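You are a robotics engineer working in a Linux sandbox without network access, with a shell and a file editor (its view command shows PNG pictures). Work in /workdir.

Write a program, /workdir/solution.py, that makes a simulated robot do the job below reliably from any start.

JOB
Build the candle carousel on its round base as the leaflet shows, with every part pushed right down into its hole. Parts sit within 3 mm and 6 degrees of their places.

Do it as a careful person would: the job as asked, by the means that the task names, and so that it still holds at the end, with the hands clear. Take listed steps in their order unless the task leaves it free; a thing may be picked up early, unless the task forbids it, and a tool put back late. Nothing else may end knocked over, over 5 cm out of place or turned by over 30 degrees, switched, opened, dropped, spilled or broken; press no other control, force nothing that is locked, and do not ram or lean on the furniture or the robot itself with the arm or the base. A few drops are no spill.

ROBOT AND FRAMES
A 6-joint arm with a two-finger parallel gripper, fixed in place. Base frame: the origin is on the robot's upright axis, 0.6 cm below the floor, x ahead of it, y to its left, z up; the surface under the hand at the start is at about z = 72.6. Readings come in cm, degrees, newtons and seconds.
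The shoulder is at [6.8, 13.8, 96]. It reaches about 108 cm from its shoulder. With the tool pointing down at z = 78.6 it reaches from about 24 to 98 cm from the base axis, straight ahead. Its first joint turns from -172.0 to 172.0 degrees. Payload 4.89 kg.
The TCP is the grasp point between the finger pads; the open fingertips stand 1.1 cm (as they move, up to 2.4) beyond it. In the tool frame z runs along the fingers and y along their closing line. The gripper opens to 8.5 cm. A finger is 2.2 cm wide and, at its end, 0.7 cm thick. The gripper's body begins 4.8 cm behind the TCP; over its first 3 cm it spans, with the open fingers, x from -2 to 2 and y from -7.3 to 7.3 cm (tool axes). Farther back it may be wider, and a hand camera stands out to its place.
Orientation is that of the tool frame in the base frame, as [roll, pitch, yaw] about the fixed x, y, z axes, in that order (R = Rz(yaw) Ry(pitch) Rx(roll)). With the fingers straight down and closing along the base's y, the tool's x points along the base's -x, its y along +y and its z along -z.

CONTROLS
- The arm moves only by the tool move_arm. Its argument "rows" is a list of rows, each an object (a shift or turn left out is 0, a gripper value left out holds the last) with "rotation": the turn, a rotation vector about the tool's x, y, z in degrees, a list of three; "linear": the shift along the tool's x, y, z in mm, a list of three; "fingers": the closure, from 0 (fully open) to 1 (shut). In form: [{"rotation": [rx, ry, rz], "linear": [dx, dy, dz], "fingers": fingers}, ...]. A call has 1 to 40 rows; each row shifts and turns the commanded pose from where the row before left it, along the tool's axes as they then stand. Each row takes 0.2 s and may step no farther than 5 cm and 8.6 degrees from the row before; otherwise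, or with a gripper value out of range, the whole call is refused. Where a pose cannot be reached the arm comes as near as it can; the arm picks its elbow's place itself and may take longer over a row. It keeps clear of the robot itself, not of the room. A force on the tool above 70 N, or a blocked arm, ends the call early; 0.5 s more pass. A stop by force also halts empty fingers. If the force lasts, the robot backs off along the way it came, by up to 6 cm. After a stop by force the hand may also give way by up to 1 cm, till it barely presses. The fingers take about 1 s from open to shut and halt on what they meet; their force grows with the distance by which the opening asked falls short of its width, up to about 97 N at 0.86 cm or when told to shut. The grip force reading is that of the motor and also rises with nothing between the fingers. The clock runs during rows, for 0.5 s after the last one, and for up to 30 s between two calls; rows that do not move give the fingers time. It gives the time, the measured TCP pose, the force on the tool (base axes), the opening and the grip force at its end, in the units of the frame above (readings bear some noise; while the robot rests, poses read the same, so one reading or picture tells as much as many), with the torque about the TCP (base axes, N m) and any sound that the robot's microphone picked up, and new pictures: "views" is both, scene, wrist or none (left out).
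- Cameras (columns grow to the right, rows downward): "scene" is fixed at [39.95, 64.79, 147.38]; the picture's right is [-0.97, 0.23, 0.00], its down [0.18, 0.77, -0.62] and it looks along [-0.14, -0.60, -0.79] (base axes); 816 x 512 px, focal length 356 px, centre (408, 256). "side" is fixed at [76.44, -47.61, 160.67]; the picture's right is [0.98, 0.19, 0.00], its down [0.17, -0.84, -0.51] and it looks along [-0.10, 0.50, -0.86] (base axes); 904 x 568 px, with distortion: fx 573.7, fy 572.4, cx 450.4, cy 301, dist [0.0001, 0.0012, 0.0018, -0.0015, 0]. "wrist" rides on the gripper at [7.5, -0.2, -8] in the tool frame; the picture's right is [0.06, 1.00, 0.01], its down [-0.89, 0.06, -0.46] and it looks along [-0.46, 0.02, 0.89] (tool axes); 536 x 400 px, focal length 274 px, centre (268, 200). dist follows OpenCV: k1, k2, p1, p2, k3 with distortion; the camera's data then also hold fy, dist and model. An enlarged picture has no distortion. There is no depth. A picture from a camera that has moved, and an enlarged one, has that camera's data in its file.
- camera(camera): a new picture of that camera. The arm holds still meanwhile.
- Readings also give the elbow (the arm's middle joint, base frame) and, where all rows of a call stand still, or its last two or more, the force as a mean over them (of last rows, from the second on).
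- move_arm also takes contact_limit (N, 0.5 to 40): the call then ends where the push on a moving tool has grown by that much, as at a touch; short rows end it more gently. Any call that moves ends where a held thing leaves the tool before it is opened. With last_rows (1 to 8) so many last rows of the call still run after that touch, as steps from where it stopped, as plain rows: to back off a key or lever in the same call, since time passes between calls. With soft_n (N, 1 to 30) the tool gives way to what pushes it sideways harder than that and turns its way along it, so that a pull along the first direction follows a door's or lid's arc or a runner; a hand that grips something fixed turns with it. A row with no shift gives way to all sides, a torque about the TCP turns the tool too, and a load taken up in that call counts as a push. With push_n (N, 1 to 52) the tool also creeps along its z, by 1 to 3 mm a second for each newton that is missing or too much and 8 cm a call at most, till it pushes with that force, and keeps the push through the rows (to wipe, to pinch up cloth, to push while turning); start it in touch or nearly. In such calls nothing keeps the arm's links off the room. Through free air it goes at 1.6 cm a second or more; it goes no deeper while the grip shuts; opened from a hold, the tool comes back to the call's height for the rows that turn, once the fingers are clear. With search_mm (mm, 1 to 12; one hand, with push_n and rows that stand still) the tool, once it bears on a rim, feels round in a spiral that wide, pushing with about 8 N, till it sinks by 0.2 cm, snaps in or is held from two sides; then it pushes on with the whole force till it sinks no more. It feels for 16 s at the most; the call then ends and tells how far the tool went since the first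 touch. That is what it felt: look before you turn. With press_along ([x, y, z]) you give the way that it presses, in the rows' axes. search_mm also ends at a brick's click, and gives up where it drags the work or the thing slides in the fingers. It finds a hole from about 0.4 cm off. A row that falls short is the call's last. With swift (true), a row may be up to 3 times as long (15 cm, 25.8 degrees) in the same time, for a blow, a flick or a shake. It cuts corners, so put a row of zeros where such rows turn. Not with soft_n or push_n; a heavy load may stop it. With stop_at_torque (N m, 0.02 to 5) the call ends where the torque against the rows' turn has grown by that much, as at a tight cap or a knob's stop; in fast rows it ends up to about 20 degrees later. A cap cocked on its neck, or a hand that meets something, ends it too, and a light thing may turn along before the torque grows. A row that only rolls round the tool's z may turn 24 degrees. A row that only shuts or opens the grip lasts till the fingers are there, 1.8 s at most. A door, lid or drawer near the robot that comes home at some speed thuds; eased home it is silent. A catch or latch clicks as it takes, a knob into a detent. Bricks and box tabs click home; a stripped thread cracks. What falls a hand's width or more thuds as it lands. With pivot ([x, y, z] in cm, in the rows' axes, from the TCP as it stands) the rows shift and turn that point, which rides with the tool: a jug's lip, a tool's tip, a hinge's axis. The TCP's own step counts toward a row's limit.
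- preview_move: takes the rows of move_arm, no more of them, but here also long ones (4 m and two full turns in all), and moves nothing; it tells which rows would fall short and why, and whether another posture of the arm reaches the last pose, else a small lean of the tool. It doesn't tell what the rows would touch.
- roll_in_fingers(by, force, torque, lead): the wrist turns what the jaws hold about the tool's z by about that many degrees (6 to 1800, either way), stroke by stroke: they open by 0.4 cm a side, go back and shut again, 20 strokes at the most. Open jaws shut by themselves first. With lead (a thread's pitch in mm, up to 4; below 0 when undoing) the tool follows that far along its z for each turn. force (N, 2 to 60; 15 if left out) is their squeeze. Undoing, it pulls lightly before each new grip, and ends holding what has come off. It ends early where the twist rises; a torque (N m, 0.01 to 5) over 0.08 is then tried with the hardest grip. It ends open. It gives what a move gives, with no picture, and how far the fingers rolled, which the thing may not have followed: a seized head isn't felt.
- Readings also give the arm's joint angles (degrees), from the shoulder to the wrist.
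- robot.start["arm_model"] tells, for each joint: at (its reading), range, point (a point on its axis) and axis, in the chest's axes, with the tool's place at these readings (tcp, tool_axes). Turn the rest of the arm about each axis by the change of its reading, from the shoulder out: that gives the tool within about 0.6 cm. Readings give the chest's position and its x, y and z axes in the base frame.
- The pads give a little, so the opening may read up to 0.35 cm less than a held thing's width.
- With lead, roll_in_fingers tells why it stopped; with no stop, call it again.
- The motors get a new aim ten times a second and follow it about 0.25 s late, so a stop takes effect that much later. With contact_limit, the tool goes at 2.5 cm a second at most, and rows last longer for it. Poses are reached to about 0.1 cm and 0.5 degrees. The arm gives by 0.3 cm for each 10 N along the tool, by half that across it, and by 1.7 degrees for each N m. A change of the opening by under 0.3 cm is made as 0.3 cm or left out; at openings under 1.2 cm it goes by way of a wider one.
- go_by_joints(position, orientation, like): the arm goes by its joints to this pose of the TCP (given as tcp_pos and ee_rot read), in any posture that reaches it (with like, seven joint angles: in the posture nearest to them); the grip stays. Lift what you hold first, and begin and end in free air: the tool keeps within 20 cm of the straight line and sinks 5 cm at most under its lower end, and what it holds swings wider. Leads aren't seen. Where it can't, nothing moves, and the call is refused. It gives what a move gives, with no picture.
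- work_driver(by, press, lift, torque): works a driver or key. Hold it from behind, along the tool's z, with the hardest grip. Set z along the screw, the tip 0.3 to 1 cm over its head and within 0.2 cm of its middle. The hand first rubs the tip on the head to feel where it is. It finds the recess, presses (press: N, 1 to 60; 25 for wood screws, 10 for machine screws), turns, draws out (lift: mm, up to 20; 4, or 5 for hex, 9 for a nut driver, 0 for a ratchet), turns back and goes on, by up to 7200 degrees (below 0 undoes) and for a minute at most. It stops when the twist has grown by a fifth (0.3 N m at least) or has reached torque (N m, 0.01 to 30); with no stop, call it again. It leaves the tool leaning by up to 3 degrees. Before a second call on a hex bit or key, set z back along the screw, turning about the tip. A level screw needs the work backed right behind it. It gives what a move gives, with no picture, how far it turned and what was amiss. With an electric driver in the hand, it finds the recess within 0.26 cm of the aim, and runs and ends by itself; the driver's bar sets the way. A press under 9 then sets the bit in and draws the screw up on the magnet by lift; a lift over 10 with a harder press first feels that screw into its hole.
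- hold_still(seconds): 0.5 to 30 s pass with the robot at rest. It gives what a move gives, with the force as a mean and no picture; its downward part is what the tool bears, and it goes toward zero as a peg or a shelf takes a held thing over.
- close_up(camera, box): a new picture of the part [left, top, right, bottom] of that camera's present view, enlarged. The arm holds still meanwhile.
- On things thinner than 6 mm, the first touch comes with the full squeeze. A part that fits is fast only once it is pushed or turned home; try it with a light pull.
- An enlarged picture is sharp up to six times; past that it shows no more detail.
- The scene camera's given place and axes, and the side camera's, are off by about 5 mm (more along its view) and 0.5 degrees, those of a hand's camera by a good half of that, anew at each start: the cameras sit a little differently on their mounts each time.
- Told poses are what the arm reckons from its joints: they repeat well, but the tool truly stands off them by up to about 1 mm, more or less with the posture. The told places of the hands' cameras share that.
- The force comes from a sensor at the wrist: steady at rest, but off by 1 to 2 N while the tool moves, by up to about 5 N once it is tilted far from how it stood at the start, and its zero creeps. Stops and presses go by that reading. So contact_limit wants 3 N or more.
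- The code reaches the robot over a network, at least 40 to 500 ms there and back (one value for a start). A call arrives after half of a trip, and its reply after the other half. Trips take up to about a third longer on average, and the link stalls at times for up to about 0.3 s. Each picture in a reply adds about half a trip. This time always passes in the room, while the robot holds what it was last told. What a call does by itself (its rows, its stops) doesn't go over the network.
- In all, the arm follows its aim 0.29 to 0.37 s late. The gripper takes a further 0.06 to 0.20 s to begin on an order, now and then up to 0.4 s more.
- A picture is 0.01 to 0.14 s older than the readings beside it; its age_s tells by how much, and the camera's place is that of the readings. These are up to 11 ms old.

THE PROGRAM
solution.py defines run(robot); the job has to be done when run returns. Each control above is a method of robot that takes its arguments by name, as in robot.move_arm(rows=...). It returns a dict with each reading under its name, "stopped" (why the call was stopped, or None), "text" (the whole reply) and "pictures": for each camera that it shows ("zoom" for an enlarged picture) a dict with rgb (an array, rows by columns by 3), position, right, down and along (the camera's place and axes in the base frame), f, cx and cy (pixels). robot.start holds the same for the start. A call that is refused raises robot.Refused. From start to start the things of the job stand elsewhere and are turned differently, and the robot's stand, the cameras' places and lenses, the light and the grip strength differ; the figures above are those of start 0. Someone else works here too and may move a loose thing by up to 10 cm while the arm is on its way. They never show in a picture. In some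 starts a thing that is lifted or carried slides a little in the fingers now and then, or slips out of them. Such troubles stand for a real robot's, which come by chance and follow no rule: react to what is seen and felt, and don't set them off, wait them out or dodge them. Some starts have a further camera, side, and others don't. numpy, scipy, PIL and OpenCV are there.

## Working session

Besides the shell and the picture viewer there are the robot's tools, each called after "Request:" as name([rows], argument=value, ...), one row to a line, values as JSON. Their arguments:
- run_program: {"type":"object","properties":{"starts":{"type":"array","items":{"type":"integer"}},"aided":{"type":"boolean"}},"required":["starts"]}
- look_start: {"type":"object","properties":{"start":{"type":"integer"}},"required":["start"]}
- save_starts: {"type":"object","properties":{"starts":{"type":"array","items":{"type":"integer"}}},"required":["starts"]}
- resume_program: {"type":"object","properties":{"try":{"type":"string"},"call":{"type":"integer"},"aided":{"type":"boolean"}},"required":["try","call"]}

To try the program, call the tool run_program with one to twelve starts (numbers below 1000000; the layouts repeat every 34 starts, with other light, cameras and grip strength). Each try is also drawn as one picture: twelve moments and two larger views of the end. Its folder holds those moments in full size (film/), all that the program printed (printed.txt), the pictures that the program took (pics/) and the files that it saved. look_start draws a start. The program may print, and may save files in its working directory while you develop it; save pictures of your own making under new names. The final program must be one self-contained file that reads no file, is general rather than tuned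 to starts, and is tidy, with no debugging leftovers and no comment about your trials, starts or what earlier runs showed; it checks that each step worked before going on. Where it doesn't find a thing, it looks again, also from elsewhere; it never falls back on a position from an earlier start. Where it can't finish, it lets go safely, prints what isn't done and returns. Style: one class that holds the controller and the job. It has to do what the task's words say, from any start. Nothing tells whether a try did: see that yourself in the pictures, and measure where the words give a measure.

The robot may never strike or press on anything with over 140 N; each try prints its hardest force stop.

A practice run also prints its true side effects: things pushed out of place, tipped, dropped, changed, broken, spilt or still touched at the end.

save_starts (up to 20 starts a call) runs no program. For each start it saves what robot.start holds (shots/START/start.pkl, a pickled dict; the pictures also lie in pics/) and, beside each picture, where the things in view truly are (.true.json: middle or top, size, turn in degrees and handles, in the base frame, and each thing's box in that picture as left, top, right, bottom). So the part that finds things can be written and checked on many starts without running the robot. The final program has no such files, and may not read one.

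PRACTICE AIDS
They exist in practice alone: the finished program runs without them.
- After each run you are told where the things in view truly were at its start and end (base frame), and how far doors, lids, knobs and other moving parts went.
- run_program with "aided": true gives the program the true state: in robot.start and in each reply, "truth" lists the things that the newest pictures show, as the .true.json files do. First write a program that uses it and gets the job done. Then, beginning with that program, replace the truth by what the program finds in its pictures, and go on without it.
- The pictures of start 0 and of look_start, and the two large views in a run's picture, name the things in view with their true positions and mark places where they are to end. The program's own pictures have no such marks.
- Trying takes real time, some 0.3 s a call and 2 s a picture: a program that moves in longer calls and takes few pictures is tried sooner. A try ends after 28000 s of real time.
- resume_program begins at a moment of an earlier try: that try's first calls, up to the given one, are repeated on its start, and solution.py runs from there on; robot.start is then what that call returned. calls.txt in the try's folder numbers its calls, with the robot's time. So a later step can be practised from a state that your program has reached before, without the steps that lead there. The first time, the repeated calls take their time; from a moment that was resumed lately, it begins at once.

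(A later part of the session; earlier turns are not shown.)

Request:
run_program(starts=[15,17,3,6,26,29,24,13], aided=true)

```text
start 15: the program ran to its end; ended at 776 s after 472 calls; force stops 0; side effects: none; picture: runs/018_start15/film.png
truly, at the start (base frame, cm): carousel turntable middle [81.8, 23.3, 83.1], turned 92.0 degrees; small turned tree middle [37.8, 24.7, 76.2], turned -44.0 degrees; small turned tree middle [54.3, 17.0, 76.2], turned 168.0 degrees; small turned tree middle [46.5, 16.2, 76.2], turned -150.0 degrees; turned pillar middle [84.4, 14.0, 81.2], turned 105.0 degrees; turned pillar middle [88.4, 18.3, 81.2], turned 64.0 degrees; turned pillar middle [88.1, 10.5, 81.2], turned -115.0 degrees; turned pillar middle [92.2, 14.8, 81.2], turned -4.0 degrees; carousel cross middle [71.9, 1.8, 73.8], turned 20.0 degrees; thin candle middle [42.0, 27.3, 77.1], turned -154.0 degrees; thin candle middle [45.6, 31.1, 77.1], turned 18.0 degrees; thin candle middle [54.8, 44.4, 77.1], turned 76.0 degrees; thin candle middle [59.5, 45.7, 77.1], turned 50.0 degrees; vane hub middle [53.2, 10.1, 75.3], turned 41.0 degrees; wooden vane middle [24.3, 39.9, 74.1], turned 135.0 degrees; wooden vane middle [37.4, 37.9, 75.5], turned 137.0 degrees
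truly, at the end (base frame, cm): carousel turntable middle [63.1, 27.4, 83.7], turned 83.0 degrees; small turned tree middle [61.3, 25.0, 78.4], turned 53.0 degrees; small turned tree middle [64.2, 41.2, 74.4], turned 122.0 degrees; small turned tree middle [62.0, 30.1, 78.4], turned 86.0 degrees; turned pillar middle [84.4, 14.0, 81.2], turned 105.0 degrees; turned pillar middle [88.4, 18.3, 81.2], turned 64.0 degrees; turned pillar middle [88.1, 10.5, 81.2], turned -115.0 degrees; turned pillar middle [92.2, 14.8, 81.2], turned -4.0 degrees; carousel cross middle [71.9, 1.8, 73.8], turned 20.0 degrees; thin candle middle [42.0, 27.3, 77.1], turned -154.0 degrees; thin candle middle [45.6, 31.1, 77.1], turned 18.0 degrees; thin candle middle [54.8, 44.4, 77.1], turned 76.0 degrees; thin candle middle [59.5, 45.7, 77.1], turned 50.0 degrees; vane hub middle [53.2, 10.1, 75.3], turned 41.0 degrees; wooden vane middle [24.3, 39.9, 74.1], turned 135.0 degrees; wooden vane middle [37.4, 37.9, 75.5], turned 137.0 degrees
the tree isn't seen in its hole
the hand met something
there is no way to lay the tree down
there is no way to lay the tree down
there is no way to lay the tree down
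there is no way to lay the tree down
there is no way to lay the tree down
there is no way to lay the tree down
there is no way to lay the tree down
Not done: 1 x tree not put in, 4 x pillar not put in, 1 x cross not put in, 4 x candle not put in, 1 x hub not put in, 6 x vane not put in

start 17: the program ran to its end; ended at 1594 s after 984 calls; force stops 0; side effects: none; picture: runs/018_start17/film.png
truly, at the start (base frame, cm): carousel turntable middle [97.3, 18.0, 75.1], turned -27.0 degrees; small turned tree middle [33.5, 24.9, 75.4], turned -14.0 degrees; small turned tree middle [46.1, 18.2, 76.3], turned 62.0 degrees; small turned tree middle [57.5, 10.5, 75.1], turned 144.0 degrees; turned pillar middle [82.9, 2.7, 81.2], turned 54.0 degrees; turned pillar middle [87.7, 6.2, 81.2], turned -38.0 degrees; turned pillar middle [85.9, -1.5, 81.2], turned -57.0 degrees; turned pillar middle [91.6, -0.1, 81.2], turned 152.0 degrees; carousel cross middle [69.3, -6.2, 73.9], turned 94.0 degrees; thin candle middle [43.0, 25.6, 77.2], turned 34.0 degrees; thin candle middle [50.0, 25.0, 77.2], turned -61.0 degrees; thin candle middle [59.9, 35.3, 77.2], turned 95.0 degrees; thin candle middle [65.2, 36.5, 77.2], turned 131.0 degrees; vane hub middle [59.2, 0.1, 75.4], turned -26.0 degrees; wooden vane middle [36.6, 31.4, 75.5], turned 126.0 degrees; wooden vane middle [41.0, 34.6, 75.5], turned 126.0 degrees
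truly, at the end (base frame, cm): carousel turntable middle [64.4, 19.6, 83.7], turned -55.0 degrees; small turned tree middle [67.1, 18.3, 78.5], turned -114.0 degrees; small turned tree middle [64.1, 22.6, 78.5], turned 88.0 degrees; small turned tree middle [61.9, 18.0, 78.5], turned -174.0 degrees; turned pillar middle [63.4, 13.3, 81.2], turned 79.0 degrees; turned pillar middle [58.1, 20.6, 81.2], turned -100.0 degrees; turned pillar middle [65.4, 26.0, 81.2], turned 60.0 degrees; turned pillar middle [70.8, 18.7, 81.2], turned 135.0 degrees; carousel cross middle [64.4, 19.6, 87.6], turned 81.0 degrees; thin candle middle [57.5, 14.6, 78.9], turned -82.0 degrees; thin candle middle [69.4, 12.8, 78.9], turned 40.0 degrees; thin candle middle [59.4, 26.5, 78.9], turned 18.0 degrees; thin candle middle [71.3, 24.7, 78.9], turned 87.0 degrees; vane hub middle [64.4, 19.6, 93.4], turned 7.0 degrees; wooden vane middle [60.8, 24.3, 94.0], turned 127.0 degrees; wooden vane middle [68.0, 14.9, 94.0], turned -53.0 degrees
the turntable slipped out of the fingers
the tree slipped out of the fingers
the hub slipped out of the fingers
The carousel is built.

start 3: the program ran to its end; ended at 1684 s after 863 calls; force stops 0; side effects: none; picture: runs/018_start3/film.png
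truly, at the start (base frame, cm): carousel turntable middle [81.5, 31.2, 83.3], turned 10.0 degrees; small turned tree middle [47.4, 26.2, 77.5], turned -165.0 degrees; small turned tree middle [58.7, 20.9, 76.6], turned -89.0 degrees; small turned tree middle [44.3, 22.3, 75.8], turned -130.0 degrees; turned pillar middle [84.3, 22.1, 81.4], turned -41.0 degrees; turned pillar middle [88.2, 26.5, 81.4], turned -137.0 degrees; turned pillar middle [88.1, 18.8, 81.4], turned 23.0 degrees; turned pillar middle [92.0, 23.1, 81.4], turned 122.0 degrees; carousel cross middle [75.6, 11.5, 74.2], turned 34.0 degrees; thin candle middle [41.3, 35.7, 77.5], turned 46.0 degrees; thin candle middle [46.9, 34.8, 77.5], turned -114.0 degrees; thin candle middle [57.2, 46.8, 77.5], turned 38.0 degrees; thin candle middle [57.0, 54.2, 77.5], turned 167.0 degrees; vane hub middle [55.9, 12.9, 75.4], turned -137.0 degrees; wooden vane middle [33.9, 39.8, 75.8], turned 139.0 degrees; wooden vane middle [37.4, 43.9, 75.8], turned 139.0 degrees
truly, at the end (base frame, cm): carousel turntable middle [63.1, 34.5, 83.9], turned -41.0 degrees; small turned tree middle [62.1, 37.3, 78.7], turned 172.0 degrees; small turned tree middle [66.0, 34.0, 78.7], turned 38.0 degrees; small turned tree middle [61.1, 32.3, 78.7], turned -13.0 degrees; turned pillar middle [63.5, 28.3, 81.4], turned -7.0 degrees; turned pillar middle [56.8, 34.1, 81.4], turned -133.0 degrees; turned pillar middle [69.4, 34.9, 81.4], turned 65.0 degrees; turned pillar middle [62.7, 40.8, 81.4], turned -124.0 degrees; carousel cross middle [63.1, 34.5, 87.7], turned 93.0 degrees; thin candle middle [56.8, 40.0, 79.1], turned 30.0 degrees; thin candle middle [69.3, 29.0, 79.1], turned -100.0 degrees; thin candle middle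 [68.5, 40.7, 79.1], turned 22.0 degrees; thin candle middle [57.6, 28.2, 79.1], turned -164.0 degrees; vane hub middle [63.1, 34.5, 93.4], turned -101.0 degrees; wooden vane middle [57.6, 32.6, 93.9], turned -161.0 degrees; wooden vane middle [68.6, 36.4, 94.0], turned 19.0 degrees
the tray isn't to be found
the tree slipped out of the fingers
the tree slipped out of the fingers
The carousel is built.

start 6: the program ran to its end; ended at 696 s after 410 calls; force stops 0; side effects: carousel tree on the floor; picture: runs/018_start6/film.png
truly, at the start (base frame, cm): carousel turntable middle [88.9, 1.4, 83.3], turned -70.0 degrees; small turned tree middle [59.5, -7.1, 76.3], turned 170.0 degrees; small turned tree middle [41.6, 19.1, 75.5], turned -38.0 degrees; small turned tree middle [45.1, 13.6, 75.5], turned 130.0 degrees; turned pillar middle [89.0, -8.4, 81.3], turned 151.0 degrees; turned pillar middle [94.1, -5.2, 81.3], turned -73.0 degrees; turned pillar middle [91.5, -15.6, 81.3], turned -160.0 degrees; turned pillar middle [96.8, -9.7, 81.3], turned 17.0 degrees; carousel cross middle [74.4, -17.6, 73.9], turned -8.0 degrees; thin candle middle [51.0, 13.2, 77.2], turned 44.0 degrees; thin candle middle [55.6, 18.5, 77.2], turned 52.0 degrees; thin candle middle [70.0, 24.0, 77.2], turned -78.0 degrees; thin candle middle [73.0, 29.2, 77.2], turned 17.0 degrees; vane hub middle [53.1, -1.7, 75.0], turned 114.0 degrees; wooden vane middle [44.7, 24.5, 75.6], turned 121.0 degrees; wooden vane middle [49.4, 27.4, 75.6], turned 121.0 degrees
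truly, at the end (base frame, cm): carousel turntable middle [71.7, 10.3, 83.9], turned -59.0 degrees; small turned tree middle [67.7, -7.3, 74.5], turned -22.0 degrees; small turned tree middle [17.5, 22.2, 1.6], turned 46.0 degrees; small turned tree middle [73.7, 10.3, 77.3], turned -104.0 degrees; turned pillar middle [89.0, -8.4, 81.3], turned 151.0 degrees; turned pillar middle [94.1, -5.2, 81.3], turned -73.0 degrees; turned pillar middle [91.5, -15.6, 81.3], turned -160.0 degrees; turned pillar middle [96.8, -9.7, 81.3], turned 17.0 degrees; carousel cross middle [74.4, -17.6, 73.9], turned -8.0 degrees; thin candle middle [51.0, 13.2, 77.2], turned 44.0 degrees; thin candle middle [55.6, 18.5, 77.2], turned 52.0 degrees; thin candle middle [70.0, 24.0, 77.2], turned -78.0 degrees; thin candle middle [73.0, 29.2, 77.2], turned 17.0 degrees; vane hub middle [53.1, -1.7, 75.0], turned 114.0 degrees; wooden vane middle [44.7, 24.5, 75.6], turned 121.0 degrees; wooden vane middle [49.4, 27.4, 75.6], turned 121.0 degrees
the tree slipped out of the fingers
the tree isn't seen in its hole
no tree can be taken
there is no way to lay the tree down
there is no way to lay the tree down
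there is no way to lay the tree down
there is no way to lay the tree down
there is no way to lay the tree down
there is no way to lay the tree down
there is no way to lay the tree down
Not done: 3 x tree not put in, 4 x pillar not put in, 1 x cross not put in, 4 x candle not put in, 1 x hub not put in, 6 x vane not put in

start 26: the program ran to its end; ended at 829 s after 510 calls; force stops 0; side effects: none; picture: runs/018_start26/film.png
truly, at the start (base frame, cm): carousel turntable middle [87.5, 8.1, 83.0], turned 79.0 degrees; small turned tree middle [48.3, 15.4, 75.9], turned 168.0 degrees; small turned tree middle [52.6, 28.3, 75.9], turned 16.0 degrees; small turned tree middle [52.2, 3.1, 75.1], turned -148.0 degrees; turned pillar middle [87.7, -1.9, 81.0], turned 56.0 degrees; turned pillar middle [92.9, 1.4, 81.0], turned 25.0 degrees; turned pillar middle [90.6, -6.4, 81.0], turned -15.0 degrees; turned pillar middle [95.7, -3.1, 81.0], turned 177.0 degrees; carousel cross middle [73.9, -10.6, 73.5], turned -35.0 degrees; thin candle middle [47.7, 24.1, 76.9], turned -125.0 degrees; thin candle middle [53.4, 24.9, 76.9], turned -44.0 degrees; thin candle middle [65.2, 34.9, 76.9], turned -135.0 degrees; thin candle middle [70.9, 36.0, 76.9], turned -85.0 degrees; vane hub middle [61.4, -0.2, 75.0], turned -140.0 degrees; wooden vane middle [38.7, 27.6, 73.2], turned -54.0 degrees; wooden vane middle [46.9, 33.8, 75.2], turned 122.0 degrees
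truly, at the end (base frame, cm): carousel turntable middle [71.5, 17.4, 83.9], turned -11.0 degrees; small turned tree middle [73.0, 10.8, 75.6], turned 142.0 degrees; small turned tree middle [63.5, 15.3, 75.6], turned 138.0 degrees; small turned tree middle [63.3, 21.4, 75.6], turned -153.0 degrees; turned pillar middle [63.5, 18.3, 81.0], turned 50.0 degrees; turned pillar middle [71.4, 23.3, 81.0], turned 171.0 degrees; turned pillar middle [68.1, 9.2, 81.1], turned -133.0 degrees; turned pillar middle [76.4, 15.4, 81.0], turned -141.0 degrees; carousel cross middle [78.8, -3.8, 73.5], turned -147.0 degrees; thin candle middle [47.7, 24.0, 76.9], turned -125.0 degrees; thin candle middle [53.4, 24.9, 76.9], turned -44.0 degrees; thin candle middle [65.2, 34.9, 76.9], turned -135.0 degrees; thin candle middle [71.0, 36.0, 76.9], turned -85.0 degrees; vane hub middle [61.4, -0.2, 75.0], turned -140.0 degrees; wooden vane middle [38.7, 27.5, 73.2], turned -54.0 degrees; wooden vane middle [46.9, 33.8, 75.2], turned 122.0 degrees
the cross isn't seen in its hole
the turntable isn't where it was
the arm didn't arrive (the held thing left the tool)
the cross isn't seen in the fingers
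there is no way to lay the turntable down
there is no way to lay the turntable down
there is no way to lay the turntable down
there is no way to lay the turntable down
there is no way to lay the turntable down
there is no way to lay the turntable down
there is no way to lay the turntable down
Not done: 1 x turntable not put in, 3 x tree not put in, 1 x cross not put in, 4 x candle not put in, 1 x hub not put in, 6 x vane not put in

start 29: the program ran to its end; ended at 2050 s after 1285 calls; force stops 0; side effects: none; picture: runs/018_start29/film.png
truly, at the start (base frame, cm): carousel turntable middle [84.6, 12.9, 82.8], turned -143.0 degrees; small turned tree middle [50.9, 4.8, 73.0], turned -54.0 degrees; small turned tree middle [41.2, 20.1, 74.9], turned -166.0 degrees; small turned tree middle [56.0, 34.1, 75.8], turned -105.0 degrees; turned pillar middle [84.9, 3.0, 80.8], turned -57.0 degrees; turned pillar middle [90.1, 6.3, 80.8], turned -69.0 degrees; turned pillar middle [87.8, -1.5, 80.8], turned 118.0 degrees; turned pillar middle [93.0, 1.8, 80.8], turned -3.0 degrees; carousel cross middle [69.9, -6.5, 73.3], turned -148.0 degrees; thin candle middle [45.7, 26.6, 76.7], turned -19.0 degrees; thin candle middle [50.2, 29.5, 76.7], turned 166.0 degrees; thin candle middle [63.2, 37.9, 76.7], turned -49.0 degrees; thin candle middle [67.7, 40.8, 76.7], turned 176.0 degrees; vane hub middle [58.9, 1.3, 74.8], turned 76.0 degrees; wooden vane middle [30.3, 38.4, 73.3], turned -39.0 degrees; wooden vane middle [43.7, 38.4, 75.0], turned 123.0 degrees
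truly, at the end (base frame, cm): carousel turntable middle [67.0, 21.4, 83.4], turned -61.0 degrees; small turned tree middle [64.3, 19.9, 78.0], turned 62.0 degrees; small turned tree middle [67.0, 24.6, 78.0], turned 141.0 degrees; small turned tree middle [69.7, 19.9, 78.0], turned -56.0 degrees; turned pillar middle [68.3, 27.9, 80.8], turned 58.0 degrees; turned pillar middle [60.4, 22.8, 80.8], turned -52.0 degrees; turned pillar middle [73.4, 20.1, 80.8], turned 156.0 degrees; turned pillar middle [65.6, 15.0, 80.8], turned 43.0 degrees; carousel cross middle [66.9, 21.4, 87.5], turned -102.0 degrees; thin candle middle [74.3, 26.2, 78.4], turned -6.0 degrees; thin candle middle [71.8, 14.1, 78.4], turned -115.0 degrees; thin candle middle [62.1, 28.8, 78.4], turned -98.0 degrees; thin candle middle [59.6, 16.7, 78.4], turned -94.0 degrees; vane hub middle [67.0, 21.4, 93.5], turned 113.0 degrees; wooden vane middle [30.3, 38.3, 73.3], turned -39.0 degrees; wooden vane middle [43.7, 38.4, 75.0], turned 123.0 degrees
the turntable slipped out of the fingers
the tree slipped out of the fingers
the tree slipped out of the fingers
the cross slipped out of the fingers
the hub slipped out of the fingers
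a hub is missing
a hub is missing
a hub is missing
a hub is missing
a hub is missing
a hub is missing
Not done: 1 x hub not put in, 6 x vane not put in

start 24: the program ran to its end; ended at 946 s after 588 calls; force stops 0; side effects: none; picture: runs/018_start24/film.png
truly, at the start (base frame, cm): carousel turntable middle [74.3, 35.7, 82.6], turned -18.0 degrees; small turned tree middle [38.9, 23.7, 75.7], turned 79.0 degrees; small turned tree middle [43.7, 24.9, 76.6], turned 29.0 degrees; small turned tree middle [28.6, 31.2, 75.7], turned -74.0 degrees; turned pillar middle [78.5, 27.0, 80.6], turned -105.0 degrees; turned pillar middle [81.8, 32.0, 80.6], turned 67.0 degrees; turned pillar middle [82.9, 24.2, 80.6], turned 7.0 degrees; turned pillar middle [86.1, 29.2, 80.6], turned 29.0 degrees; carousel cross middle [71.1, 13.7, 73.3], turned 28.0 degrees; thin candle middle [34.6, 32.3, 76.6], turned -102.0 degrees; thin candle middle [37.4, 36.7, 76.6], turned 87.0 degrees; thin candle middle [47.3, 47.5, 76.6], turned -101.0 degrees; thin candle middle [48.3, 53.6, 76.6], turned -66.0 degrees; vane hub middle [49.6, 14.2, 74.4], turned 166.0 degrees; wooden vane middle [16.3, 40.0, 74.0], turned -4.0 degrees; wooden vane middle [28.1, 41.9, 74.9], turned 147.0 degrees
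truly, at the end (base frame, cm): carousel turntable middle [61.5, 33.5, 76.6], turned 160.0 degrees; small turned tree middle [54.0, 35.7, 75.4], turned -125.0 degrees; small turned tree middle [55.7, 44.3, 75.4], turned -145.0 degrees; small turned tree middle [52.4, 32.8, 75.4], turned 54.0 degrees; turned pillar middle [61.2, 39.6, 80.7], turned -170.0 degrees; turned pillar middle [53.8, 54.5, 74.1], turned -19.0 degrees; turned pillar middle [55.5, 33.4, 80.6], turned -82.0 degrees; turned pillar middle [48.2, 38.6, 80.6], turned -2.0 degrees; carousel cross middle [64.2, 23.5, 73.3], turned 66.0 degrees; thin candle middle [34.6, 32.3, 76.6], turned -102.0 degrees; thin candle middle [37.4, 36.7, 76.6], turned 87.0 degrees; thin candle middle [47.2, 47.7, 76.6], turned -99.0 degrees; thin candle middle [48.3, 53.6, 76.6], turned -66.0 degrees; vane hub middle [49.6, 14.1, 74.4], turned 166.0 degrees; wooden vane middle [16.2, 40.0, 74.0], turned -4.0 degrees; wooden vane middle [28.1, 41.9, 75.0], turned 147.0 degrees
the cross isn't seen in its hole
the cross isn't seen in its hole
the turntable isn't seen in the fingers
there is no way to lay the turntable down
there is no way to lay the turntable down
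there is no way to lay the turntable down
there is no way to lay the turntable down
there is no way to lay the turntable down
there is no way to lay the turntable down
there is no way to lay the turntable down
there is no way to lay the turntable down
there is no way to lay the turntable down
Not done: 1 x turntable not put in, 3 x tree not put in, 4 x pillar not put in, 1 x cross not put in, 4 x candle not put in, 1 x hub not put in, 6 x vane not put in

start 13: the program ran to its end; ended at 1208 s after 738 calls; force stops 0; side effects: none; picture: runs/018_start13/film.png
truly, at the start (base frame, cm): carousel turntable middle [77.2, 44.0, 83.0], turned -37.0 degrees; small turned tree middle [36.0, 35.1, 75.3], turned -52.0 degrees; small turned tree middle [43.2, 31.4, 75.3], turned 121.0 degrees; small turned tree middle [42.6, 50.9, 76.2], turned -163.0 degrees; turned pillar middle [80.8, 35.1, 81.1], turned 13.0 degrees; turned pillar middle [84.3, 39.8, 81.1], turned 4.0 degrees; turned pillar middle [83.6, 29.5, 80.8], turned 139.0 degrees; turned pillar middle [88.5, 36.7, 81.1], turned -153.0 degrees; carousel cross middle [70.1, 22.0, 73.8], turned 169.0 degrees; thin candle middle [39.0, 42.0, 77.1], turned -137.0 degrees; thin candle middle [39.4, 49.4, 77.1], turned 67.0 degrees; thin candle middle [49.4, 59.4, 77.1], turned -90.0 degrees; thin candle middle [52.4, 63.5, 77.1], turned -150.0 degrees; vane hub middle [58.0, 29.0, 75.3], turned -150.0 degrees; wooden vane middle [17.7, 50.9, 73.1], turned 104.0 degrees; wooden vane middle [31.5, 53.2, 75.4], turned 143.0 degrees
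truly, at the end (base frame, cm): carousel turntable middle [58.2, 45.8, 83.6], turned -36.0 degrees; small turned tree middle [57.0, 48.5, 78.3], turned -13.0 degrees; small turned tree middle [56.5, 43.4, 78.3], turned 116.0 degrees; small turned tree middle [61.2, 45.5, 78.3], turned 176.0 degrees; turned pillar middle [57.3, 52.1, 81.1], turned 25.0 degrees; turned pillar middle [51.9, 44.9, 81.1], turned -15.0 degrees; turned pillar middle [59.2, 39.5, 81.1], turned 51.0 degrees; turned pillar middle [64.5, 46.8, 81.1], turned -118.0 degrees; carousel cross middle [58.3, 45.8, 87.5], turned -171.0 degrees; thin candle middle [63.2, 52.6, 78.7], turned 123.0 degrees; thin candle middle [53.1, 39.0, 78.8], turned 170.0 degrees; thin candle middle [51.3, 51.0, 78.8], turned 177.0 degrees; thin candle middle [65.0, 40.7, 78.7], turned -51.0 degrees; vane hub middle [58.2, 45.8, 93.3], turned -154.0 degrees; wooden vane middle [57.8, 39.9, 93.8], turned -94.0 degrees; wooden vane middle [63.5, 48.4, 93.8], turned 26.0 degrees
the cross slipped out of the fingers
The carousel is built.
```

```bash
cd /workdir && ls && wc -l src/* && ls runs | tail -20
```

```text
M0.npy
base.py
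cal0.py
d1.py
d2.py
d3.py
d4.py
d5.py
dev_run.py
dev_survey.py
dims.py
dv.py
e1.py
ed.py
ev.py
h_0.npy
h_34.npy
lay.py
lg.py
lib0.py
mk.sh
mont.py
pics
q1.py
q10.py
q11.py
q12.py
q13.py
q14.py
q15.py
q16.py
q17.py
q18.py
q19.py
q2.py
q20.py
q21.py
q22.py
q23.py
q24.py
q25.py
q26.py
q27.py
q3.py
q4.py
q5.py
q6.py
q7.py
q8.py
q9.py
runs
shots
solution.py
src
start0
t1.py
t2.py
tools_sum.py
tr.py
trays.pkl
v
  277 src/a_geometry.py
   77 src/b_things.py
  150 src/c_arm.py
  138 src/d_vision.py
  266 src/e_finding.py
  118 src/g_grips.py
  175 src/m_controller.py
  430 src/n_job.py
 1631 total
013_start7
014_start7
015_start7
016_start13
016_start15
016_start17
016_start2
016_start22
016_start28
016_start31
016_start7
017_start13
018_start13
018_start15
018_start17
018_start24
018_start26
018_start29
018_start3
018_start6
```

```bash
cd /workdir && cat src/n_job.py
```

```text
    def missing(self, kind):
        return ORDER[kind] - sum(part.kind == kind for part in self.parts)

    def convincing(self, result):
        """Whether a fit to one picture shows that the thing is there. Less will do when it has been seen again and again."""
        return result.support > 0.33 - 0.04 * min(self.failures, 3)

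    def search(self, views, centre=None):
        """Finds the parts that aren't accounted for, all over the table or near a place."""
        spots = np.mgrid[-27:32:0.6, -41:45:0.6, -0.6:24:0.6].reshape(3, -1).T
        spots = put(self.tray.pose, spots[(spots[:, 2] < 11) | (np.hypot(spots[:, 0], spots[:, 1]) < 11)])
        behind = put(inv(self.fixed[2].pose @ LEAFLET_LEAN), spots)
        spots = spots[(behind[:, 0] < 0) | (abs(behind[:, 1]) > 22)]
        if centre is not None:
            spots = spots[np.linalg.norm(spots - centre, axis=1) < 16]
        kinds, known = ("turntable", "candle", "cross", "tree", "hub", "vane"), len(self.parts)
        for upright, kind in [*product((True, False), kinds), (True, "pillar"), (False, "pillar")]:
            self.parts += find_parts(kind, self.missing(kind), upright, views, self.others(), spots)
        for part in self.parts[known:]:
            match_holes(part, views, self.others(part))
            fit(part, showing(views, part), self.others(part), 0.3)

    def survey(self):
        views = self.calibrate(self.find_tray() + self.look_round())
        self.palette = palette_of(views, self.tray)
        for view in views:
            view.colours = colours_in(view, self.palette)
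        leaflet = find_leaflet(views, self.tray)
        self.fixed[2:] = [leaflet]
        self.search(views)

    def glance(self, *things, margin=1.0):
        """An enlarged picture of the things from where the hand stands."""
        points = np.vstack([put(thing.pose, thing.shape.skin) for thing in things])
        return self.picture((points[:, None] + ring(margin, 4)).reshape(-1, 3))

    def measure_grip(self, view):
        """Finds how the held part sits in the fingers.

        One picture tells little of the distance along the line of sight, so that is kept unless the part has slid.
        """
        part, closing = self.held, self.tool[:3, 1]
        pads = put(self.tool, (fingertip(self.gap) - 0.7) * Z)
        across = unit(np.cross(closing, pads - view.eye[:3, 3]))
        axes = np.stack([across, closing, np.cross(across, closing)], 1)

        def tried(start, depth):
            trial = thing_at(part.kind, start, self.scale)
            trial.support = fit(trial, [view], self.others(), 0.4, (0.5, 0.1, depth, 2, 8, 2), axes, centre=pads).support
            trial.moved = apart(part.shape, trial.pose, part.pose)
            return trial

        best = firm = tried(part.pose, 0)
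        slid = max((tried(shift(sag * across) @ about(pads, turn(closing, tip)) @ part.pose, 0.3)
                    for sag, tip in product((0, -0.6, 0.6, -1.2, 1.2), (0, -12, 12, -28, 28))),
                   key=lambda trial: trial.support - 0.02 * trial.moved)
        if abs((put(firm.pose @ inv(part.pose), pads) - pads) @ across) > 0.15 or slid.support > firm.support + 0.1:
            best = slid
        LOG("grip", view, [best], slid=best is slid, support=np.array([firm.support, slid.support]), move=axes.T @ (put(best.pose @ inv(part.pose), pads) - pads), free=(axes.T @ (put(slid.pose @ inv(part.pose), pads) - pads))[2], turn=np.degrees(axes.T @ rotvec(best.pose @ inv(part.pose))))
        if best.support < 0.25:
            raise RuntimeError(f"the {part.kind} isn't seen in the fingers")
        part.pose, part.grip = best.pose, inv(self.tool) @ best.pose
        return best.moved

    # ------------------------------------------------------------ handling parts

    def holder(self, kind):
        """The thing that takes parts of that kind, if it is in its place."""
        return next((thing for thing in [self.tray] + self.seated() if thing.kind == SEATS[kind].holder), None)

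    def seated(self, kind=None):
        return [part for part in self.parts if part.seat is not None and kind in (None, part.kind)]

    def free_seats(self, kind):
        """Every pose that a further part of that kind may take. The cramped seats by the leaflet come first."""
        seats = pose(SEATS[kind].at[:, :3, :3], SEATS[kind].at[:, :3, 3] * self.scale)
        for part in self.seated(kind):
            seats = seats[np.linalg.norm(seats[:, :3, 3] - part.seat[:3, 3], axis=1) > 0.5]
        seats = (seats[:, None] @ symmetries(kind)).reshape(-1, 4, 4)
        poses = self.holder(kind).pose @ seats
        toward = (inv(self.tray.pose) @ poses)[:, 0, 3]
        return Record(poses=poses, seats=seats, costs=0.3 * (toward.max() - toward), rise=SEATS[kind].depth + 2)

    def free_places(self, part):
        """Where a part may be laid down, with the cost of taking it from there to its seat."""
        places, onward = resting_places(part.kind, self.others(part), self.tray), 3.0
        if part.kind != "vane":
            onward = [way.cost for way in handlings(part.kind, self.scale, self.others(part), places.poses,
                                                    self.free_seats(part.kind), np.zeros, 20.0)]
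        places.costs = places.costs + onward + 1
        return places

    def choose(self, parts, goals, bound=np.inf):
        """The best way to take one of the parts to one of the goals, if there is any that costs under the bound."""
        best = None
        for part in sorted(parts, key=lambda part: -part.pose[2, 2]):
            way, = handlings(part.kind, self.scale, self.others(part), part.pose[None], goals, self.whims, bound)
            if way.grip:
                best, bound = Record(**vars(way), part=part, goals=goals), way.cost
        return best

    def whims(self, count):
        """Random costs that grow with the failures in a row, so that a choice that failed isn't repeated."""
        return self.chance.random(count) * min(self.failures, 4)

    def settle(self, tool, within):
        """Brings the tool gently to a pose close by."""
        for _ in range(3):
            if np.linalg.norm((self.tool[:3, 3] - tool[:3, 3]) * [1, 1, 0.3]) < within:
                break
            if self.slide(tool, 0.5, contact_limit=6):
                raise RuntimeError("the hand met something")

    def grasp(self, plan):
        """Goes to a part, looks at it once more and closes the fingers on it."""
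        part, grip, width = plan.part, inv(plan.tool) @ plan.part.pose, plan.grip.width
        self.fingers(width + PLAY)
        if not self.travel(plan.tool @ shift(-BACK_OFF * Z)):
            raise RuntimeError(f"there is no clear way to the {part.kind}")
        seen, view = thing_at(part.kind, part.pose, self.scale), self.glance(part, margin=1.5)
        result = fit(seen, [view], self.others(part), 0.4, (0.3, 0.3, 0, 0, 0, 2))
        LOG("before", view, [seen], support=result.support, move=seen.pose[:3, 3] - part.pose[:3, 3], tilt=angle(plan.tool[:3, 2], -Z), cost=plan.cost, skew=plan.grip.skew, grip=grip[:3, 3], axis=grip[:3, 2])
        if not self.convincing(result) or apart(part.shape, part.pose, seen.pose) > 0.5:
            raise RuntimeError(f"the {part.kind} isn't where it was")
        part.pose, tool = seen.pose, seen.pose @ inv(grip)
        met = self.slide(tool @ shift(-1.5 * Z), 0.5, contact_limit=5) or self.slide(tool, 0.3, contact_limit=5)
        if not met or np.linalg.norm(self.tool[:3, 3] - tool[:3, 3]) < 0.25:
            gently = [{**STILL, "fingers": closure(width + share * PLAY)} for share in (0.6, 0.2, -0.2)]
            self.send(gently + [{"fingers": 1.0}] + [STILL] * 3)
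            LOG("shut", error=(inv(tool) @ self.tool)[:3, 3], gap=self.gap - width, force=self.force, squeeze=_S.last["grip_force"])
            if (0.12 if part.kind == "vane" else width - 0.35) < self.gap < width + 0.3:
                self.held, part.grip, part.width = part, inv(self.tool) @ part.pose, self.gap
                self.weight = self.force
                return
            self.fingers(max(self.gap, width) + PLAY)
        self.slide(tool @ shift(-BACK_OFF * Z), 0.6)
        raise RuntimeError(f"the fingers didn't get the {part.kind}")

    def release(self):
        self.held = None
        self.fingers(self.gap + PLAY)
        self.slide(self.tool @ shift(-BACK_OFF * Z), 0.6)

    def take(self, plan):
        """Picks a part up, and tells whether it sits squarely in the fingers."""
        part, aside = plan.part, (inv(plan.grip.tool) - inv(plan.tool) @ plan.part.pose)[:3, 3]
        self.grasp(plan)
        squared = 0 < plan.grip.skew < 50 and abs(self.gap - 0.79 * self.scale) < 0.12
        part.grip = inv(plan.grip.square) if squared else shift(aside) @ part.grip
        if self.slide(shift(3.0 * Z) @ self.tool, 0.4):
            raise RuntimeError(f"the {part.kind} didn't come up")
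        self.measure_grip(self.glance(part))
        return squared or not plan.grip.skew

    def carry(self, goals):
        """Brings the held part over the best of the goals, and tells which that is, if it gets to any."""
        part = self.held
        tools, loose = goals.poses @ inv(part.grip), [other for other in self.others(*self.fixed) if other.seat is None]
        costs = (goals.costs + access(self.others(), shift(0.15 * Z) @ tools, part.width, goals.rise)
                 + 20 * (distance_to(loose, put(goals.poses, part.shape.skin), 1.0).min(1) < 0.1)
                 + np.abs(joints_for(tools) - joints_for(self.tool)).max(1) / 300 + self.whims(len(tools)))
        for index in np.argsort(costs)[:6]:
            if np.isfinite(costs[index]) and self.travel(shift(goals.rise * Z) @ tools[index]):
                return index
        return None

    def sight(self, part, holder):
        """A picture of a part at or over its seat, and what takes the part as that picture shows it."""
        near = put(holder.pose, holder.shape.points)
        near = near[(np.linalg.norm((near - part.pose[:3, 3])[:, :2], axis=1) < 8) & (near[:, 2] < part.pose[2, 3] + 3)]
        view = self.picture(np.vstack([near, put(part.pose, part.shape.skin)]))
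        seen = thing_at(holder.kind, holder.pose, self.scale)
        others = self.others(holder, part) + [part]
        twist = 10 * (part.kind in ("tree", "vane"))
        slack = (0.2, 0.2, 0.1, 0, 0, 0.3) if holder is self.tray else (0.2, 0.2, 0.05, 0.5, 0.5, twist)
        result = fit(seen, [view], others, 0.4, slack)
        LOG("holder", view, [seen, part], support=result.support, samples=result.samples, move=seen.pose[:3, 3] - holder.pose[:3, 3], turn=np.degrees(rotvec(seen.pose @ inv(holder.pose))))
        if not self.convincing(result):
            if result.samples > 120:
                raise RuntimeError(f"the {holder.kind} isn't where it was")
            seen.pose = holder.pose
        if holder is not self.tray:
            self.move_with(holder, seen.pose @ inv(holder.pose))
        return view, seen

    def move_with(self, holder, motion):
        """Notes that a part has moved, and with it all that it carries."""
        holder.pose = motion @ holder.pose
        for part in self.seated():
            if SEATS[part.kind].holder == holder.kind:
                self.move_with(part, motion)

    def aim(self, seat):
        """From pictures taken just over the seat, the tool poses at which the held part enters and is home."""
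        part, holder, depth = self.held, self.holder(self.held.kind), SEATS[self.held.kind].depth * self.scale
        aside = {"cross": 3.0, "hub": 3.5}.get(part.kind, 0)
        self.settle(shift((depth + 0.8) * Z) @ holder.pose @ seat @ inv(part.grip) @ shift(aside * Y), 0.3)
        view, seen = self.sight(part, holder)
        self.measure_grip(view)
        home = seen.pose @ seat
        entry = shift(depth * Z) @ home
        if part.kind == "cross":
            entry[:2, 3] = put(self.sight(part, self.holder("hub"))[1].pose, SHAFT_TOP * self.scale * Z)[:2]
        self.settle(shift(0.6 * Z) @ entry @ inv(part.grip), 1.0)
        return entry @ inv(part.grip), home @ inv(part.grip)

    def enter(self, seat):
        """Lowers the held part gently till it is in its hole, and gives the tool pose at which it will be home."""
        kind, fitting = self.held.kind, SEATS[self.held.kind]
        for spread in (0.12, 0.24):
            entry, home = self.aim(seat)
            ray = self.held.pose[:3, 3] - (self.tool @ self.lens)[:3, 3]
            nudges = [0 * Z, *ring(spread, 6, np.degrees(np.arctan2(ray[1], ray[0])))[[3, 0, 2, 5, 4, 1]]]
            for count, nudge in enumerate(nudges):
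                self.settle(shift(nudge + 0.3 * Z) @ entry, 0.06)
                self.send([STILL] * 2)
                self.weight, inside = self.force, shift(nudge - (min(fitting.depth, 1.7) + 0.1) * Z) @ entry
                self.slide(inside, 0.2, contact_limit=4)
                LOG("down", nudge=nudge, off=self.tool[:3, 3] - entry[:3, 3], force=self.force - self.weight)
                if kind not in ("cross", "vane") and 0.08 < entry[2, 3] - self.tool[2, 3] < fitting.entered:
                    self.slide(inside, 0.1, contact_limit=fitting.push)
                    LOG("down", nudge=nudge, off=self.tool[:3, 3] - entry[:3, 3], force=self.force - self.weight, firm=True)
                sunk = entry[2, 3] - self.tool[2, 3]
                if sunk > fitting.entered:
                    return home
                if count == 0:
                    nudges.insert(1, np.clip(sunk * ray / ray[2], -0.4, 0.4) * [1, 1, 0])
                self.slide(shift((max(sunk, 0) + 0.5) * Z) @ self.tool, 0.3)
        raise RuntimeError(f"the {kind} doesn't find its hole")

    def press(self, home, shares):
        """Pushes the held part home, with growing shares of its usual push, and lets go of it."""
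        pushes = np.minimum(SEATS[self.held.kind].push * np.array(shares, float), 52).tolist()
        if self.held.kind == "cross" and self.tool[2, 3] > home[2, 3] + 1.2:
            for rise in (2, 0):
                self.slide(shift(rise * Z) @ home, 0.4, contact_limit=32)
        for push in pushes:
            for _ in range(6):
                height = self.tool[2, 3]
                self.send([STILL] * 5, push_n=push, press_along=(-self.tool[2, :3]).tolist())
                LOG("push", off=self.tool[:3, 3] - home[:3, 3], force=self.force - self.weight)
                if self.tool[2, 3] > height - 0.05 or self.tool[2, 3] < home[2, 3] - 0.2:
                    break
            if self.tool[2, 3] < home[2, 3] + 0.12:
                break
        self.slide(shift(np.clip((self.force - self.weight) * [0.015, 0.015, 0.04], -0.3, 2)) @ self.tool, 0.3)
        self.release()

    def check_seat(self, part, seat):
        """Makes sure that a part that has just been let go stays in its hole."""
        part.pose = self.holder(part.kind).pose @ seat @ turn(Y, DROOP * (part.kind == "vane"))
        view, holder = self.sight(part, self.holder(part.kind))
        result = fit(part, [view], self.others(part), 0.4, (0.03, 0.03, 0.1, 2, 2, 2), centre=part.pose[:3, 3])
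        off = inv(holder.pose @ seat) @ part.pose
        LOG("seated", view, [part], support=np.array([result.support]), off=off[:3, 3], turn=np.degrees(rotvec(off)))
        if not self.convincing(result) or angle(off[:3, 2], Z) > 12:
            raise RuntimeError(f"the {part.kind} isn't seen in its hole")
        part.seat, part.proud = seat, 0.0

    def insert(self):
        """Puts the held part in, and tells whether it could be done as the part is held."""
        part, goals = self.held, self.free_seats(self.held.kind)
        for _ in range(3):
            index = self.carry(goals)
            if index is None:
                return False
            if self.measure_grip(self.glance(part)) < 0.5:
                break
        self.press(self.enter(goals.seats[index]), (1, 1.6, 2.4))
        self.check_seat(part, goals.seats[index])
        if len(self.seated(part.kind)) == ORDER[part.kind]:
            self.review(self.look_at_carousel(), self.seated())
        return True

    def push_again(self, part):
        """Takes hold of a part that stands proud, and pushes it harder."""
        part.pushes += 1
        plan = self.choose([part], Record(poses=part.pose @ symmetries(part.kind), costs=np.zeros(1), rise=0, seats=()))
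        if plan:
            self.grasp(plan)
            home = self.holder(part.kind).pose @ part.seat if part.kind == "cross" else shift(-part.proud * Z) @ part.pose
            self.press(home @ inv(part.grip), (1.6, 2.4, 3.2))
            part.pose = home
            self.review(self.look_at_carousel(), self.seated())

    def lay_down(self, places):
        """Lays the held part on one of the places, and finds it there again."""
        part, index = self.held, self.carry(places)
        if index is None:
            raise RuntimeError(f"there is no way to lay the {part.kind} down")
        self.slide(shift(-0.15 * Z) @ places.poses[index] @ inv(part.grip), 0.25, contact_limit=3)
        self.release()
        spot = np.r_[put(part.pose, part.shape.middle)[:2], self.tray.pose[2, 3]]
        views = [self.look(spot, 13, self.side(azimuth, 28), 30) for azimuth in (90, 180, 270, 0)]
        self.forget(part)
        self.search(views, spot)
        LOG("laid", views[-1], self.parts[-1:], cost=places.costs[index], parts=len(self.parts), moved=apart(part.shape, part.pose, self.parts[-1].pose))

    def add(self, kind):
        """Puts one more part of the kind in, or else lays one where it is easier to take."""
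        loose = [part for part in self.parts if part.kind == kind and part.seat is None]
        if not loose:
            raise RuntimeError(f"a {kind} is missing")
        in_the_way = [part for part in loose if np.linalg.norm(
            put(inv(self.tray.pose) @ part.pose, part.shape.skin)[:, :2], axis=1).min() < 10 * self.scale]
        plan = in_the_way and self.plan(in_the_way) or self.plan(loose)
        if not plan:
            raise RuntimeError(f"no {kind} can be taken")
        direct = plan.goals.seats is not None
        if not (self.take(plan) and (direct or plan.grip.skew) and self.insert()):
            self.lay_down(self.free_places(plan.part) if direct else plan.goals)

    def plan(self, parts):
        """The best way to take one of the parts to a seat, at once or by way of a free place."""
        best = self.choose(parts, self.free_seats(parts[0].kind))
        for part in parts:
            if not best or best.cost > 6:
                best = self.choose([part], self.free_places(part), best.cost if best else np.inf) or best
        return best

    # ------------------------------------------------------------ checking the work

    def look_at_carousel(self):
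        height = max([put(part.pose, part.shape.skin)[:, 2].max() - self.tray.pose[2, 3] for part in self.seated()] + [4])
        return [self.look(self.on_tray(height / 2 * Z), 14, self.side(azimuth, 52), 36, subjects=self.seated())
                for azimuth in (95, 155, 205, 265)]

    def review(self, views, parts):
        """Checks the parts against the views, and searches for those that are no longer where they were."""
        faint = []
        for part in sorted(parts, key=lambda part: list(ORDER).index(part.kind)):
            seen = thing_at(part.kind, part.pose, self.scale)
            result = fit(seen, showing(views, part), self.others(part), 0.5)
            LOG("review", kind=part.kind, support=result.support, samples=result.samples, moved=apart(part.shape, part.pose, seen.pose))
            if result.support > 0.33:
                part.pose = seen.pose
            elif result.samples > 60:
                self.forget(part)
                if result.support > 0.22:
                    faint.append(part)
        self.search(views)
        for part in faint:
            if self.missing(part.kind):
                self.parts.append(part)
        for kind in ORDER:
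            self.sort_out(kind, views)
        LOG("sorted", views[-1], self.seated(), proud=" ".join("%s%.2f" % (p.kind[:2], p.proud) for p in self.seated()), parts=len(self.parts))

    def sort_out(self, kind, views):
        """Notes which parts of a kind are in their holes, and by how much they stand proud."""
        holder, fitting, inside = self.holder(kind), SEATS[kind], []
        place = fitting.at[0, :3, 3] * self.scale
        for part in (part for part in self.parts if part.kind == kind):
            part.seat = None
            if holder:
                own = inv(holder.pose) @ part.pose
                part.proud = own[2, 3] - place[2]
                if (abs(np.hypot(*own[:2, 3]) - np.hypot(*place[:2])) < 0.45 and angle(own[:3, 2], Z) < 13
                        and -0.5 < part.proud < fitting.depth * self.scale - 0.2):
                    inside.append(part)
        if holder and kind in ("tree", "vane"):
            if inside:
                x, y, _ = np.array([put(inv(holder.pose) @ part.pose, part.shape.middle) for part in inside]).T
                twist = np.angle(np.sum((x + 1j * y) ** ORDER[kind]), deg=True) / ORDER[kind]
                holder.pose = holder.pose @ turn(Z, twist)
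            else:
                match_holes(holder, views, self.others(holder))
        for part in inside:
            free = self.free_seats(kind)
            nearest = apart(part.shape, free.poses, part.pose).argmin()
            if np.linalg.norm((free.poses[nearest] - part.pose)[:2, 3]) < 0.5:
                part.seat = free.seats[nearest]

    # ------------------------------------------------------------ the job

    def due(self):
        """The kinds of part that aren't all in, in the leaflet's order."""
        return [kind for kind, count in ORDER.items() if len(self.seated(kind)) < count]

    def step(self):
        """Does what is due next, and tells whether there was anything left to do."""
        proud = [part for part in self.seated() if part.proud > FLUSH and part.pushes < 2]
        if self.palette is None:
            self.survey()
            self.unsure = len(self.parts) < sum(ORDER.values())
        elif self.held:
            if self.failures % 2 == 0 or not self.insert():
                self.lay_down(self.free_places(self.held))
        elif self.unsure:
            self.review(self.look_round() + self.look_at_carousel(), self.parts)
            self.unsure = False
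        elif proud:
            self.push_again(proud[0])
        elif self.due():
            self.add(self.due()[0])
        else:
            return False
        return True

    def build(self):
        most, idle = 0, 0
        while idle < PATIENCE:
            MARK(self, (self.due() + [None])[0])
            try:
                if not self.step():
                    break
            except (RuntimeError, self.robot.Refused) as trouble:
                print(trouble)
                LOG("TROUBLE", what=str(trouble))
                self.failures, self.unsure = self.failures + 1, True
            idle += 1
            if len(self.seated()) > most:
                most, idle, self.failures = len(self.seated()), 0, 0
        self.finish()

    def finish(self):
        """Leaves the hand empty and clear, and tells what isn't done."""
        try:
            if self.held:
                self.carry(resting_places(self.held.kind, self.others(), self.tray))
                self.slide(shift(-20 * Z) @ self.tool, 0.4, contact_limit=4)
                self.release()
            if self.tray:
                self.look(self.on_tray(12 * Z), 16, self.side(180, 25), 48)
        except (RuntimeError, self.robot.Refused) as trouble:
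            print(trouble)
        undone = [f"{ORDER[kind] - len(self.seated(kind))} x {kind} not put in" for kind in self.due()]
        undone += [f"a {part.kind} stands {10 * part.proud:.0f} mm proud" for part in self.seated() if part.proud > 0.3]
        print("Not done: " + ", ".join(undone) if undone else "The carousel is built.")
```

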